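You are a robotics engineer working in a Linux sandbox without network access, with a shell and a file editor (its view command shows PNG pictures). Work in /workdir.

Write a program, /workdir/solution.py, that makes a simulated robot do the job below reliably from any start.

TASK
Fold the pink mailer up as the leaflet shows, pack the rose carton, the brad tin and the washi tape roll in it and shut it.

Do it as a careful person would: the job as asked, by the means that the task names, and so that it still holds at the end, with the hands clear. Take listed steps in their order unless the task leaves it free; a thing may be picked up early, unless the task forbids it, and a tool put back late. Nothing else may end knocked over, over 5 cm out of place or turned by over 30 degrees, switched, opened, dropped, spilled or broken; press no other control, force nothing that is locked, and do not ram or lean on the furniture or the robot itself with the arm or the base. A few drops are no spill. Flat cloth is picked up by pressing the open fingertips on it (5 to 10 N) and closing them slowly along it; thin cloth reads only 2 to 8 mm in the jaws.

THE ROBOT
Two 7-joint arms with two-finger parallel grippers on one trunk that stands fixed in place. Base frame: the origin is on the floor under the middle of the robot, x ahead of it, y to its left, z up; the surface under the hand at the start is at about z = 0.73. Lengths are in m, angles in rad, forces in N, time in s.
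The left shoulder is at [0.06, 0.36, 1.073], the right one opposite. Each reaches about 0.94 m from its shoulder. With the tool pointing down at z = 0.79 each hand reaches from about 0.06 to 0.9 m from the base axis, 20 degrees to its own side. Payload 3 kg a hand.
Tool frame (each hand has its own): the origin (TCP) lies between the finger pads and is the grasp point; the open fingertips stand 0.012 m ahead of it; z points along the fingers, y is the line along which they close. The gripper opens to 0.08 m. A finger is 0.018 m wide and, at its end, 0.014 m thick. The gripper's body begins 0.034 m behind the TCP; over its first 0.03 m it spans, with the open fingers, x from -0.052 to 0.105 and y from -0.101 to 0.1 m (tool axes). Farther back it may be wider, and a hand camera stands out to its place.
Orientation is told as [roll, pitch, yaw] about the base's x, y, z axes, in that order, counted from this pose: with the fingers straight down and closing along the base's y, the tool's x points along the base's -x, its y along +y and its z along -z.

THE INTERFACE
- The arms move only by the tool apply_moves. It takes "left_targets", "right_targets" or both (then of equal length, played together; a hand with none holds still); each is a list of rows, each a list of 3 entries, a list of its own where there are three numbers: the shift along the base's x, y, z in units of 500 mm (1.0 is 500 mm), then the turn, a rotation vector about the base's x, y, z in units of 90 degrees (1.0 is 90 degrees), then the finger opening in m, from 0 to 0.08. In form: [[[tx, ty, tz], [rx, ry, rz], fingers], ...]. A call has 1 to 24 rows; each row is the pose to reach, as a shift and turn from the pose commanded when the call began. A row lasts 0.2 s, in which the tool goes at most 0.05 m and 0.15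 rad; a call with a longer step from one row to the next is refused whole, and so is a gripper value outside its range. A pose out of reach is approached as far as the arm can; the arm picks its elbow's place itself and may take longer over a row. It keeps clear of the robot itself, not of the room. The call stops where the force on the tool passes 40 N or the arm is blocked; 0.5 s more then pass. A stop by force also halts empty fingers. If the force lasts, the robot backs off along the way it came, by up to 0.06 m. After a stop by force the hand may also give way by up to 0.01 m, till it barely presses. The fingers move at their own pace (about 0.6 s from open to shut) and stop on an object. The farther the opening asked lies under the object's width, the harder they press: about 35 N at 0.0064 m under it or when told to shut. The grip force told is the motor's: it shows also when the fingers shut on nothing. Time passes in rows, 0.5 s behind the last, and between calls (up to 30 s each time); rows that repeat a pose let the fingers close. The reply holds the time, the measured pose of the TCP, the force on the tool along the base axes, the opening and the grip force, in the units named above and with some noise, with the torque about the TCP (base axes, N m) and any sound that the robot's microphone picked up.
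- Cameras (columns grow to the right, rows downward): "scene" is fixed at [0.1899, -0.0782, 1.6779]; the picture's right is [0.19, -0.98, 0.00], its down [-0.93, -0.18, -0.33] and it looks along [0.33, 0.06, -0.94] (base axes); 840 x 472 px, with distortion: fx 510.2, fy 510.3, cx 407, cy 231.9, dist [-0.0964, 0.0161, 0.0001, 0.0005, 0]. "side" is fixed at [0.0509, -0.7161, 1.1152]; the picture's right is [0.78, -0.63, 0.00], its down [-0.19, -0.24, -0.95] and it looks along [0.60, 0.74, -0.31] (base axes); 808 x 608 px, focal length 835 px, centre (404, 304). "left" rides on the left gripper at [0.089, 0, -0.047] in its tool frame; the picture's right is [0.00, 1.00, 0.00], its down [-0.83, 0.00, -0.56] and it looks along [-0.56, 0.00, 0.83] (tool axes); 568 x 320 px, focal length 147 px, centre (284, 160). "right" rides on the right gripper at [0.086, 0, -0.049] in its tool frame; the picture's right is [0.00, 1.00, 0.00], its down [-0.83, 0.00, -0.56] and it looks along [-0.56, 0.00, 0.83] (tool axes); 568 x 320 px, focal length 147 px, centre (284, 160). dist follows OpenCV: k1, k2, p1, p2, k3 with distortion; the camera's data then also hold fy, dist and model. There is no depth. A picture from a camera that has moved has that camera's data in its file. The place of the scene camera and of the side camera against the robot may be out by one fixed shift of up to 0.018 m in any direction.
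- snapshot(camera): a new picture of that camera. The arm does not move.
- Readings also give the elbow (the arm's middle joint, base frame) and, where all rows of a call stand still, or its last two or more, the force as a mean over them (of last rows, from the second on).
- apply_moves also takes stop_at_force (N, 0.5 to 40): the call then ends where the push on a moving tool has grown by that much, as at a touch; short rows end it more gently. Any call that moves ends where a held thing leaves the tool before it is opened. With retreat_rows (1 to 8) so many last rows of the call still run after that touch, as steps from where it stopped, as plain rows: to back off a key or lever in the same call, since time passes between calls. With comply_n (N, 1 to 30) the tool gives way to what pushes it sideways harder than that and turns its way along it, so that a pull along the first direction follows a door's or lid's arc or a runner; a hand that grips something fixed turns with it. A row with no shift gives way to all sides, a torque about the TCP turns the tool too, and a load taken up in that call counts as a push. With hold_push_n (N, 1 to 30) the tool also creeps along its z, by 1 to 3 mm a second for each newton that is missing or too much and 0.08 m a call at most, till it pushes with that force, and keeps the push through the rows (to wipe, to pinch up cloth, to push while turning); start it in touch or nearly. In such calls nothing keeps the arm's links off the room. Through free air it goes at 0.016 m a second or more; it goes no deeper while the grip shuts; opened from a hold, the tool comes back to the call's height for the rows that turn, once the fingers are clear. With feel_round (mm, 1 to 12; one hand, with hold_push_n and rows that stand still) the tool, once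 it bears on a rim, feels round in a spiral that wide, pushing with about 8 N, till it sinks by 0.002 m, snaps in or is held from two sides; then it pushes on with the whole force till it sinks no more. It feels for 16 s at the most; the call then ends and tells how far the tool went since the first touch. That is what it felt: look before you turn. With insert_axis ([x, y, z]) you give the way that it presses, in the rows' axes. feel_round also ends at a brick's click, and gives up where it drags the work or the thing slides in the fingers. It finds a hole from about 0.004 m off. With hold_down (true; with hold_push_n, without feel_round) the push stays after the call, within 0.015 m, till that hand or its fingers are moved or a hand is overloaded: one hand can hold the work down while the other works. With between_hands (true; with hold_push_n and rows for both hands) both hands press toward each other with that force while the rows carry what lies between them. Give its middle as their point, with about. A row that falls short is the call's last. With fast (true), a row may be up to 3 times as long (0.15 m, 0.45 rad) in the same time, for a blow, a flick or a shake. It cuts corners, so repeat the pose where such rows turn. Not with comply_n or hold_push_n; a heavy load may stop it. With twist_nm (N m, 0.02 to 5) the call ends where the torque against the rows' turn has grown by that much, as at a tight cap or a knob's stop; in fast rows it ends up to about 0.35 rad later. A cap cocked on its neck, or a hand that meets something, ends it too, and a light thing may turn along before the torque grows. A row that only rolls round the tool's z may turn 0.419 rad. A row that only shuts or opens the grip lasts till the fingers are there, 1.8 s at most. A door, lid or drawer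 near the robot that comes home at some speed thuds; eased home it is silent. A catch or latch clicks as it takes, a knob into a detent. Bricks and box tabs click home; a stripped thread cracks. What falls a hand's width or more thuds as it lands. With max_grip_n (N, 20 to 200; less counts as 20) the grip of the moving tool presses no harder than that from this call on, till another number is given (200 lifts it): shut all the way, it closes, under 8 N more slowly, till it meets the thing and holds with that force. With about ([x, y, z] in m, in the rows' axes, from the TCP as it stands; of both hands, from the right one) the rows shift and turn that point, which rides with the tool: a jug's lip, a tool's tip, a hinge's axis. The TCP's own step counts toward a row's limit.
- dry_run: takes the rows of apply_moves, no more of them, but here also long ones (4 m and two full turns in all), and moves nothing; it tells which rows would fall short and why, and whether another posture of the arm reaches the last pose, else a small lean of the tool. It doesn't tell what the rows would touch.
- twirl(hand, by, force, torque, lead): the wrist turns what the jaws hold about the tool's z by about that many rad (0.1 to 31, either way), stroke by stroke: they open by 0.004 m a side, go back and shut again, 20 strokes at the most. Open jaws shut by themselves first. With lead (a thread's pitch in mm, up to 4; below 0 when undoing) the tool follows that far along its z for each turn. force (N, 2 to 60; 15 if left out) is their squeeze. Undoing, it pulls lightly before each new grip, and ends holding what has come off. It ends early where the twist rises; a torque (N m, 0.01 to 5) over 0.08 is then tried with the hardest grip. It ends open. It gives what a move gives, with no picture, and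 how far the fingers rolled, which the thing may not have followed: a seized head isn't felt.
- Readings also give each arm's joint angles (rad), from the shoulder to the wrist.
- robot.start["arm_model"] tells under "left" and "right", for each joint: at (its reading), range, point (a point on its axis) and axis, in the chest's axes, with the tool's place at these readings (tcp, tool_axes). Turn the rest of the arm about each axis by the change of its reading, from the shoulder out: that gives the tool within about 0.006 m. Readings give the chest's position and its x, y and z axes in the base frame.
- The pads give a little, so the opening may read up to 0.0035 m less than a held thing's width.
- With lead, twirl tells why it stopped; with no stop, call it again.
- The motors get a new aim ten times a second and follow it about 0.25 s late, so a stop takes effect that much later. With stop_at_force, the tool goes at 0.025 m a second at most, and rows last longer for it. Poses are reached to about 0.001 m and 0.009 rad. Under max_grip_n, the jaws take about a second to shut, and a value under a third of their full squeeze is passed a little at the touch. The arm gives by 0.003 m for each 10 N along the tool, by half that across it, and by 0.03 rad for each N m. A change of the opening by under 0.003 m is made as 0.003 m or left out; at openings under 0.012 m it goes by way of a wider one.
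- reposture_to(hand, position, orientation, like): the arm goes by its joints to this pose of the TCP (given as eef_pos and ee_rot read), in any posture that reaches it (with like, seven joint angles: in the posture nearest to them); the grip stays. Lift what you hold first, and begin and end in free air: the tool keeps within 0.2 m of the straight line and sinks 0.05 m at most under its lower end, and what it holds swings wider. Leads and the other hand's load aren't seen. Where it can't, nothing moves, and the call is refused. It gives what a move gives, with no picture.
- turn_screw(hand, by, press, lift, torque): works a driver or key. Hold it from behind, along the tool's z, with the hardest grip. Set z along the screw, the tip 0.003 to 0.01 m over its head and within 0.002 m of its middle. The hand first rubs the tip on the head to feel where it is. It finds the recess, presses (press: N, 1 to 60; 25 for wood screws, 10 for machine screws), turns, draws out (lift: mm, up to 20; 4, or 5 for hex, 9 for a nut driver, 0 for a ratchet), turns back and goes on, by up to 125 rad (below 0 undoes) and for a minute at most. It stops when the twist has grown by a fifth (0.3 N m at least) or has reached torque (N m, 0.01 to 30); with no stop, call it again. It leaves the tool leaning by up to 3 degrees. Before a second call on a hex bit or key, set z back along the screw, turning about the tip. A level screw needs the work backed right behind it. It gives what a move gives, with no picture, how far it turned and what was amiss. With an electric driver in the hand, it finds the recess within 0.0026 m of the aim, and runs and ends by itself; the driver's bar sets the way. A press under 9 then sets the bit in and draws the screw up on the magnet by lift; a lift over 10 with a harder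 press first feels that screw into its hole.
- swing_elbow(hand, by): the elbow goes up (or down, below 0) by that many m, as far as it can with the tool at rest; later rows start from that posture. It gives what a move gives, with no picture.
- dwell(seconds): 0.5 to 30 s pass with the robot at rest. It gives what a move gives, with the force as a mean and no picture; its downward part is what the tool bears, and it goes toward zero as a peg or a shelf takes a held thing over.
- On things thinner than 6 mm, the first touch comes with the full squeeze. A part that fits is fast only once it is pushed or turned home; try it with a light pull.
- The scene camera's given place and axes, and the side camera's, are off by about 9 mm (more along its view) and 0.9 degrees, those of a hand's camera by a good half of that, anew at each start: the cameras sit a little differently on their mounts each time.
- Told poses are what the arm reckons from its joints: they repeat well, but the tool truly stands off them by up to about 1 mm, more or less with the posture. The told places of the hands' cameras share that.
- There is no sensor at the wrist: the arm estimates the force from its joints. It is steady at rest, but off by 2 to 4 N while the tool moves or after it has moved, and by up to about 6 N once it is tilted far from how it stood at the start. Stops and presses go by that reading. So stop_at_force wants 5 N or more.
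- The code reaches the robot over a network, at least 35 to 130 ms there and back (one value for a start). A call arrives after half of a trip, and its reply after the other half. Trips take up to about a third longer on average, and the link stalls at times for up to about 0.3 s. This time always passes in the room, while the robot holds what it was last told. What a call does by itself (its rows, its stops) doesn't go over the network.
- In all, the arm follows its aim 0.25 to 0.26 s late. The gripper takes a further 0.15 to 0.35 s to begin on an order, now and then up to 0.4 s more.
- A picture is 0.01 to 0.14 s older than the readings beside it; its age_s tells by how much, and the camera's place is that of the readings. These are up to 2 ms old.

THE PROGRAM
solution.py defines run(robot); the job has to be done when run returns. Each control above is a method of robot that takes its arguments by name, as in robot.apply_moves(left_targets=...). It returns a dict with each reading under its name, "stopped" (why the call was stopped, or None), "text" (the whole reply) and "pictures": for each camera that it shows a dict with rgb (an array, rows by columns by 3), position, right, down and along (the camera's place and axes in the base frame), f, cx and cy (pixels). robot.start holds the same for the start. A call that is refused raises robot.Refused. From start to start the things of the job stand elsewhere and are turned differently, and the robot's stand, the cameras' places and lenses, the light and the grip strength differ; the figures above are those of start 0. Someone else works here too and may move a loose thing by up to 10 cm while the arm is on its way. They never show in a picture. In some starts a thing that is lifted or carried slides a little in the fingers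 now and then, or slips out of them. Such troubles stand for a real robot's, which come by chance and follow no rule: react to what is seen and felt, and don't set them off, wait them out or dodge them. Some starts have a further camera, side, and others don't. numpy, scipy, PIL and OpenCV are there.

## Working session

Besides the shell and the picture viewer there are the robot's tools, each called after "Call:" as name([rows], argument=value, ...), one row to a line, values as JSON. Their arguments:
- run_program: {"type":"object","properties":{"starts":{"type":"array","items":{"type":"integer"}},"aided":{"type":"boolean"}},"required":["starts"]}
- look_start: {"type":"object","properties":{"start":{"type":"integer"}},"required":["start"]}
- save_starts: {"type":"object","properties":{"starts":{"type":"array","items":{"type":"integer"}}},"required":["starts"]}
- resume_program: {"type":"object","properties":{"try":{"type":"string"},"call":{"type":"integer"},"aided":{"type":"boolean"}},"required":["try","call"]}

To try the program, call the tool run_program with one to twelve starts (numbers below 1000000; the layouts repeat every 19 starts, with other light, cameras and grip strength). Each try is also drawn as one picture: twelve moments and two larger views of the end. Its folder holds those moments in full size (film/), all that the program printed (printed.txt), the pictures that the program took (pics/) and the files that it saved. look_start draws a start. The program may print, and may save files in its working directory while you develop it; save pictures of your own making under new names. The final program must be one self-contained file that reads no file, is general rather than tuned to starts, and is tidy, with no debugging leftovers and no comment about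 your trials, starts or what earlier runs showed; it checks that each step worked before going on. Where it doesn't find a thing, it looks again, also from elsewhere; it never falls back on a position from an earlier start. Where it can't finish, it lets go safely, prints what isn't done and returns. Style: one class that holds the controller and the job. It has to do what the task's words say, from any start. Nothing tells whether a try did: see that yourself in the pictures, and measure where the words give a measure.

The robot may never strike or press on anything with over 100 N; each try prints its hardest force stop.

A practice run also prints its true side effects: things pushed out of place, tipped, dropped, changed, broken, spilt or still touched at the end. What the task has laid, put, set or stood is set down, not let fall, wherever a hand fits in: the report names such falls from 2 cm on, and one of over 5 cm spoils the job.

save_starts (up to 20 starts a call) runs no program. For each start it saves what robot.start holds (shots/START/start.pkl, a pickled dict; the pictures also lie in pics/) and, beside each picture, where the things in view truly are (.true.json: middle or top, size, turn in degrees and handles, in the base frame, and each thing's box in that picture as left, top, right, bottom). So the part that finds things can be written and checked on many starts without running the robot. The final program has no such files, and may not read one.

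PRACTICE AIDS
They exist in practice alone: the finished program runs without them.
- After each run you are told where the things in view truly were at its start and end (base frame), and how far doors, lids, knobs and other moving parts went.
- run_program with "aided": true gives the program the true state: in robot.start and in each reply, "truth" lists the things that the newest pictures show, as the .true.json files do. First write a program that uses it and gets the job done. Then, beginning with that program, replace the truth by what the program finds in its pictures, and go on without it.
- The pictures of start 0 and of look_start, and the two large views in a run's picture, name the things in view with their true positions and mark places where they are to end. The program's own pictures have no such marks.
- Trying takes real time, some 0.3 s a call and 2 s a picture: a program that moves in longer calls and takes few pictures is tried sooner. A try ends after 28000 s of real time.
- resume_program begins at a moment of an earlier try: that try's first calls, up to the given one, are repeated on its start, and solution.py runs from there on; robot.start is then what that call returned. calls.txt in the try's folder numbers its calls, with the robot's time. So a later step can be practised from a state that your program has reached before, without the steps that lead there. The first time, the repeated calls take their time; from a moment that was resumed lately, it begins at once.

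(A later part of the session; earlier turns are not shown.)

```bash
cd /workdir; cat src/6_shut.py src/7_run.py; cat dev/fake.py; ls dev
```

```text
    # ------------------------------------------------------------------ packing

    def in_box(self, place):
        return (rz(-self.box[2]) @ (vec(*place[:2], 0) - vec(*self.box[:2], 0)))[:2]

    def overlook(self, place, height):
        """Put the left hand's camera straight over a place, and take a picture."""
        axes = rx(-12) @ rz(-90) @ DOWN
        self.swing_to('left', touching((place[0], place[1] + 30, height), axes, (89, 0, -47), 80), 35)
        return self.picture('left')

    def find_thing(self, name):
        """Look for a thing on the board, then all round the mailer."""
        places = [] if self.board is None else [self.board]
        places += [self.box[:2] + offset for offset in ((0, 280), (0, 120), (120, 280), (-80, 400))]
        for place in places:
            found = self.spot_things(self.overlook(place, 290), place, 480, 6)
            if name in found and np.abs(self.in_box(found[name])).max() > 75:
                return found[name]
        raise RuntimeError(f'the {name} was not found')

    def pack(self, name, over, goal, offset, tilt):
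        """Lift a thing into the free part of the box, and slide it along the floor to its place."""
        axes = rx(tilt) @ rz(90) @ DOWN

        def holding(place, height, opening=0):
            return touching((place[0], place[1] + offset, height), axes, (0, 0, 12), opening)

        def frame(place):
            return vec(*place[:2], self.box[2] + (wrap(place[2] + 90 - self.box[2], 180) if 'carton' in name else 0))

        place = self.find_thing(name)
        self.swing_to('left', self.world(holding((0, 0), 110, 65), box=frame(place)), 25)
        place = self.spot_things(self.picture('left'), place, 150, 6).get(name)
        if place is None:
            raise RuntimeError(f'the {name} is no longer where it was')
        grasp = self.world(holding((0, 0), 17.5, 65), box=frame(place))
        self.move({'left': [shifted(grasp, z=90), shifted(grasp, z=30)]})
        self.move({'left': [grasp]}, step=10)
        self.move({'left': jaws(grasp, 0, 0)}, max_grip_n=20)
        self.lift('left', 85, step=30)
        self.go('left', [holding(over, 100)], step=30)
        self.look()
        if self.measured('left')[2] < 30:
            raise RuntimeError(f'the {name} is not in the jaws')
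        self.go('left', [holding(over, 100), holding(over, 30)], step=25)
        self.go('left', [holding(over, 17), holding(goal, 16.5), holding(goal, 15.2)], step=4)
        loose = holding(goal, 15.2, THINGS[name][1] + 4)
        self.go('left', [loose] * 3 + [shifted(loose, z=85)], step=20)
        if 'carton' in name:
            self.go('left', [holding((22, 26), 60), holding((22, 26), 15)], step=20)
            self.go('left', [holding((-4.5, 26), 15)], step=5)
            self.go('left', [holding((6, 26), 15), holding((6, 26), 100)], step=30)
        self.move({'left': [self.aim['left']]}, max_grip_n=200)
        self.check_contents()

    def check_contents(self):
        view = self.overlook(self.box[:2] - (15, 0), 230)
        self.look()
        self.contents = {name: self.in_box(place) for name, place in self.spot_things(view, self.box, 200, CARD).items()
                         if np.all(np.abs(self.in_box(place)) < (60, 36))}

    def packed(self, name):
        return name in self.contents

    # ------------------------------------------------------------------ shutting

    @staticmethod
    def on_lid(angle, pose):
        """A pose given from the middle of the lid's crease, with y along the lid and z off its inner face."""
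        axes, shift = panel_frames({'back': 90.5, 'lid': angle - .5})['lid']
        return axes @ (pose[0] + vec(0, 104.4, CARD / 2)) + shift, axes @ pose[1], pose[2]

    def fold_flaps(self):
        """Crease the tuck so that it stays springy, and squeeze both wings flat so that they stay square."""
        slanted, straight = rz(-66) @ rx(90), rx(90)

        def by_wing(angle, opening=0):
            return vec(72, 0, 0) + ry(-angle) @ vec(31, 62, 0), ry(-angle) @ slanted, opening

        def by_tuck(angle, opening=0):
            return vec(20, 99.6, 0) + rx(angle) @ vec(0, 38, 0), rx(angle) @ straight, opening

        def over_wing(x, z, opening):
            return touching((x, 62, z), slanted, (-8.7, opening / 2, 11.7), opening)

        def at_edge(angle, gap=0):
            return over_wing(73.5 + 42 * cos(angle) + gap, 42 * sin(angle) - interp(angle, (47, 90), (5, 10)), 46)

        def go(side, lid, poses, **options):
            self.go(SIDES[side], [self.on_lid(lid, pose) for pose in poses], side, **options)

        def both(left, right, **options):
            self.move({'left': [self.world(self.on_lid(*pair), -1) for pair in left],
                       'right': [self.world(self.on_lid(*pair)) for pair in right]}, **options)

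        def flatten_wing(side):
            go(side, -35, [by_wing(a) for a in sweep(0, 75, 9) + [62, 49, 36]] + jaws(by_wing(36), 15, 25, 25)
               + [drawn_back(by_wing(36, 25), 36), at_edge(35, 22)], step=20)
            go(side, -35, [at_edge(35, 3)] + [at_edge(a) for a in [35] + sweep(35, 94, 7)], step=8)
            go(side, -35, [over_wing(*place) for place in ((62, 30, 40), (54, 26, 32), (46, 20, 24), (42, 14, 17), (42, 8, 10))]
               + jaws(over_wing(42, 6.5, 8), 0, 0, 0), step=5)

        lid = self.folds['lid']
        self.swing_to('left', self.world(self.on_lid(lid, drawn_back(by_wing(0, 50), 70)), -1))
        go(-1, lid, [by_wing(0, 50)], step=20)
        self.pinch('left', self.on_lid(lid, by_wing(0, 50)), -1)
        go(-1, -15, [by_wing(0)])
        self.swing_to('right', self.world(self.on_lid(-15, drawn_back(by_tuck(0, 40), 60))))
        go(1, -15, [by_tuck(0, 40)], step=20)
        self.pinch('right', self.on_lid(-15, by_tuck(0, 40)))
        bends = [(interp(a, (0, 84), (-15, -40)), a) for a in sweep(0, 84, 8) + [70, 56, 42]]
        both([(lid, by_wing(0)) for lid, _ in bends], [(lid, by_tuck(a)) for lid, a in bends])
        clear = drawn_back(by_tuck(42, 25), 40)
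        go(1, bends[-1][0], jaws(by_tuck(42), 15, 25, 25) + [clear, shifted(clear, x=100)], step=25)
        go(-1, -35, [by_wing(0)])
        self.swing_to('right', self.world(self.on_lid(-35, drawn_back(by_wing(0, 40), 70))))
        go(1, -35, [by_wing(0, 40)], step=20)
        self.pinch('right', self.on_lid(-35, by_wing(0, 40)))
        flatten_wing(1)
        flatten_wing(-1)
        away = [(-35, over_wing(42, opening - 3, opening)) for opening in (20, 30, 42, 56)]
        away += [(-35, over_wing(100, 53, 56)), (-35, over_wing(160, 53, 56))]
        both(away, away, step=14)
        self.folds.update({'lid': -32, 'tuck': 38, 'left wing': 97, 'right wing': 97})
        for hand in HANDS:
            self.stand_back(hand)
        self.look('lid', 'tuck', 'left wing', 'right wing')

    def shut_lid(self):
        """With the box pinned, swing the lid over, pinch the tuck in behind the front wall and press the lid home."""
        def pin(height, x=79):
            return touching((x, -25, height), ry(78) @ DOWN, (-8.7, 0, 11.7), 22)

        def shoving(lid, along=0, gap=0, x=-25):
            axes = rx(90 + interp(lid, (-32, 0, 46), (-8, -38, -86)))
            return self.on_lid(lid, touching((x, along + interp(lid, (-32, 0), (94, 84)), -1.5 - gap), axes, (0, 14, 12), 0))

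        def astride(lid, opening, slant, along=68):
            return self.on_lid(lid, touching((-25, along, -1.5), rx(90 + slant), (0, -opening / 2, 12), opening))

        def wedging(lid, tuck):
            span = vec(31.6 + 29 * cos(tuck) + 1.5 * sin(tuck), 29 * sin(tuck) - 1.5 * cos(tuck) + 1.5)
            return astride(lid, np.hypot(*span), -np.degrees(np.arctan2(*span)))

        lid = self.folds['lid']
        self.swing_to('right', self.world(shoving(lid, 8, 10, 170)))
        self.swing_to('left', self.world(pin(110, 140), -1), 40)
        self.look()
        self.pin_down('left', pin(56), 12, -1)
        self.go('right', [shoving(lid, 8, 10), shoving(lid, 0, 8)], step=30)
        self.go('right', [shoving(angle) for angle in [lid] + sweep(lid, 46, 5.3)])
        self.go('right', [astride(46, 0, -92, 70), astride(46, 30, -94, 69), astride(46, 58, -92), astride(46, 60, -82),
                          wedging(46, 36)])
        self.go('right', [wedging(interp(tuck, (38, 108), (46, 54)), tuck) for tuck in [38] + sweep(38, 108, 5)])
        self.go('right', [wedging(angle, 108) for angle in sweep(54, 70, 2.4)])
        self.go('right', [astride(71, 44, -44), astride(72, 50, -56), astride(74, 50, -72), astride(75, 50, -84)])
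        self.go('left', [pin(58)], -1, step=4)
        self.go('left', [pin(62, 110)], -1, step=10)
        self.go('right', [astride(76, 48, -96), astride(78, 30, -98), astride(80, 12, -96), astride(84, 12, -93),
                          shifted(astride(90, 12, -90), z=4)])
        self.press_down('right', 15, 20, step=2)
        self.let_up('right')
        self.go('left', [pin(130, 160)], -1)
        self.folds.update({'lid': 90, 'tuck': 89})
        for hand in HANDS:
            self.stand_back(hand)
        self.look('lid')

    # ------------------------------------------------------------------ the job

    def let_go(self):
        """Take the load off both hands, open them and draw them away from the mailer."""
        self.holder = self.pressing = None
        self.relax(*HANDS)
        for hand in HANDS:
            pose = drawn_back(self.aim[hand], 3)[:2] + (min(self.measured(hand)[2] + 14, 80),)
            self.move({hand: [pose] * 3 + [drawn_back(pose, 45)]}, step=12, max_grip_n=200)

    def recover(self):
        self.let_go()
        for hand in HANDS:
            self.stand_back(hand, 240)
        self.look(*(name for name in self.folds if abs(self.folds[name]) > 3), 'front', 'back', 'lid', stray=32)

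    def ensure(self, what, done, step, *arguments):
        """Repeat a step, three times at the most, till the cameras show that it is done."""
        for _ in range(3):
            if done():
                return
            try:
                step(*arguments)
            except RuntimeError as trouble:
                print(f'{what}: {trouble}')
                self.recover()
        if not done():
            raise RuntimeError(f'could not {what}')

    def bent(self, least, *names):
        return lambda: all(self.folds[name] > least for name in names)

    def fold_box(self):
        self.ensure('turn the blank', self.blank_in_place, self.turn_blank)
        self.ensure('raise the front wall', self.bent(60, 'front'), self.raise_front)
        self.ensure('raise the back wall', self.bent(60, 'back'), self.raise_back)
        for side in (1, -1):
            ears = f'{SIDES[side]} front ear', f'{SIDES[side]} back ear'
            self.ensure(f'fold the {SIDES[side]} ears in', self.bent(55, *ears), self.fold_ears, side)
        for side in (-1, 1):
            self.ensure(f'raise the {SIDES[side]} wall', self.bent(30, f'{SIDES[side]} outer'), self.raise_side, side)
        for side in (1, -1):
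            self.ensure(f'roll the {SIDES[side]} wall in', lambda: self.latched(side), self.roll_side_in, side)

    def fill_box(self):
        self.hold_front(-1)
        self.carry(self.free_spot((480, -60), 70, 200, 200, 260))
        self.stand_back(self.release_front())
        self.contents = {}
        for name, *way in (('rose carton', (-21, 14), (-23, 20), -8, 8), ('brad tin', (22, 16), (23, 26), -3, 8),
                           ('washi tape roll', (4, -23), (5, -14), -5, 0)):
            self.ensure(f'pack the {name}', lambda: self.packed(name), self.pack, name, *way)

    def shut_box(self):
        self.ensure('fold the flaps', self.bent(80, 'left wing', 'right wing'), self.fold_flaps)
        self.ensure('shut the lid', self.bent(85, 'lid'), self.shut_lid)

    def run(self):
        try:
            self.find_blank()
            self.fold_box()
            self.fill_box()
            self.shut_box()
        except RuntimeError as trouble:
            print(f'Not done: {trouble}')
            self.let_go()
        else:
            print('The mailer is folded, packed and shut.')


def run(robot):
    MailerPacker(robot).run()
"""kinematics-only stand-in: python3 dev/fake.py x y  -> joint margins, hand gaps, extents per stage"""
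import sys, glob, pickle, numpy as np
sys.path.insert(0,'/workdir/dev')
exec(''.join(open(f).read() for f in sorted(glob.glob('/workdir/src/[1-7]*.py'))))
import kin, model
np.set_printoptions(precision=2,suppress=True,linewidth=200)
st=pickle.load(open('/workdir/shots/0/start.pkl','rb'))
class Fake:
    class Refused(Exception): pass
    def __init__(s):
        s.start=st; s.q={h:np.array(st[h+'_joint angles']) for h in HANDS}; s.o={h:.08 for h in HANDS}; s.cmd={h:kin.ARM[h].fk(s.q[h])[:2] for h in HANDS}; s.reset(); s.t=0
    def reset(s): s.st=dict(marg=(9,),arm=9,hand=999,err=0,ext={})
    def note(s):
        P={}
        for h in HANDS:
            m=kin.margin(h,s.q[h])
            if m.min()<s.st['marg'][0]: s.st['marg']=(round(m.min(),2),h,int(m.argmin())+1)
            p,R=s.cmd[h]; p=(p-[0,0,.73])*1000; P[h]=(p,R,np.vstack([model.corners(a,b,3) for a,b in model.parts(s.o[h]*1000).values()])@R.T+p)
            if s.job.box is not None:
                for z in (8,28,65):
                    Q=P[h][2]; Q=Q[Q[:,2]<z][:,:2]-s.job.box[:2]
                    if len(Q): s.st['ext'][z]=np.maximum(s.st['ext'].get(z,-999),[-Q[:,0].min(),Q[:,0].max(),Q[:,1].max(),-Q[:,1].min()])
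        s.st['arm']=min(s.st['arm'],kin.armgap(s.q['left'],s.q['right']))
        Q=(P['left'][2]-P['right'][0])@P['right'][1]; s.st['hand']=min(s.st['hand'],min(model.sdf(Q,a,b).min() for a,b in model.parts(s.o['right']*1000).values()))
    def read(s):
        r={'stopped':None,'text':''}
        for h in HANDS:
            p,R=s.cmd[h]; r[h+'_eef_pos']=p; r[h+'_ee_rot']=Rotation.from_matrix(R@DOWN).as_euler('xyz'); r[h+'_opening']=max(s.o[h],.04 if s.job.carrying else .003); r[h+'_ft_force']=[0,0,0]
        return r
    def apply_moves(s,**k):
        c0=dict(s.cmd); hs=[h for h in HANDS if h+'_targets' in k]; N=len(k[hs[0]+'_targets']); assert N<=24; s.t+=N*.2+.6
        if 'max_grip_n' in k: s.job.carrying=k['max_grip_n']<100
        for i in range(N):
            for h in hs:
                t,w,o=k[h+'_targets'][i]; p=c0[h][0]+np.array(t)*.5; R=Rotation.from_rotvec(np.array(w)*np.pi/2).as_matrix()@c0[h][1]
                assert np.linalg.norm(p-s.cmd[h][0])<.05 and np.linalg.norm(turn_between(R,s.cmd[h][1]))<.15
                s.cmd[h]=(p,R); s.o[h]=o; s.q[h],e=kin.ARM[h].ik(p,R,s.q[h]); s.st['err']=max(s.st['err'],e)
            if i%3==0 or i==N-1: s.note()
        return s.read()
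    def reposture_to(s,hand,position,orientation,like):
        q0=s.q[hand]; R=Rotation.from_euler('xyz',orientation).as_matrix()@DOWN; q1,e=kin.ARM[hand].ik(np.array(position),R,np.array(like)); s.st['err']=max(s.st['err'],e); s.t+=3
        for t in np.linspace(0,1,6): s.q[hand]=q0+(q1-q0)*t; s.cmd[hand]=kin.ARM[hand].fk(s.q[hand])[:2]; s.note()
        if np.abs(q1-q0).max()>2.6: print('   big swing',hand,q1-q0)
        return s.read()
class J(MailerPacker):
    carrying=False
    def look(s,*a,**k): pass
    def picture(s,c): pass
    def press_down(s,hand,n,reach,step=1.): s.lift(hand,-3); return True
    def free_spot(s,wish,near,far,left,right): return vec(max(X,wish[0]) if X>490 else (X if far>220 else wish[0]), np.clip(wish[1],YR+right,YL-left))
    def spot_things(s,view,middle,size,floor): return {n:vec(*middle[:2],40) for n in THINGS}
    def check_contents(s): s.overlook(s.box[:2]-(15,0),230); s.n=getattr(s,'n',0)+1; s.contents=dict.fromkeys(list(THINGS)[:s.n])
    def find_blank(s):
        for h in HANDS: s.swing_to(h,s.vantage(h,(470,-130),170,300),40)
        s.box=vec(X,(YL+YR)/2,YAW); s.board=vec(X+80,YL+130)
        for turn in (65,0,-65): s.move({h:[s.vantage(h,s.box,130,220,turn)] for h in HANDS})
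        s.rep('find')
    def rep(s,what):
        r=s.robot; print('%-26s t=%3.0f'%(what,r.t),s.box.round(),r.st['marg'],'arm %.0f hand %.0f err %.0f'%(r.st['arm']*1000,r.st['hand'],r.st['err']*1000),{z:v.astype(int).tolist() for z,v in r.st['ext'].items()} if EXT else ''); r.reset()
    def ensure(s,what,done,step,*a): step(*a); s.rep(what)
X,YL,YR,YAW=map(float,sys.argv[1:5]); EXT=len(sys.argv)>5
f=Fake(); f.job=J(f); f.job.run()
e1.py
e10.py
e11.py
e12.py
e13.py
e14.py
e15.py
e16.py
e17.py
e18.py
e19.py
e2.py
e20.py
e21.py
e22.py
e23.py
e24.py
e25.py
e26.py
e27.py
e28.py
e3.py
e4.py
e5.py
e6.py
e7.py
e8.py
e9.py
fake.py
fit2.py
fitcoll.py
geo.py
kin.py
lib.py
m.py
mk.sh
model.py
rect.py
shut.py
stages.py
t1.py
t2.py
t3.py
t4.py
t5.py
t6.py
t7.py
t8.py
```

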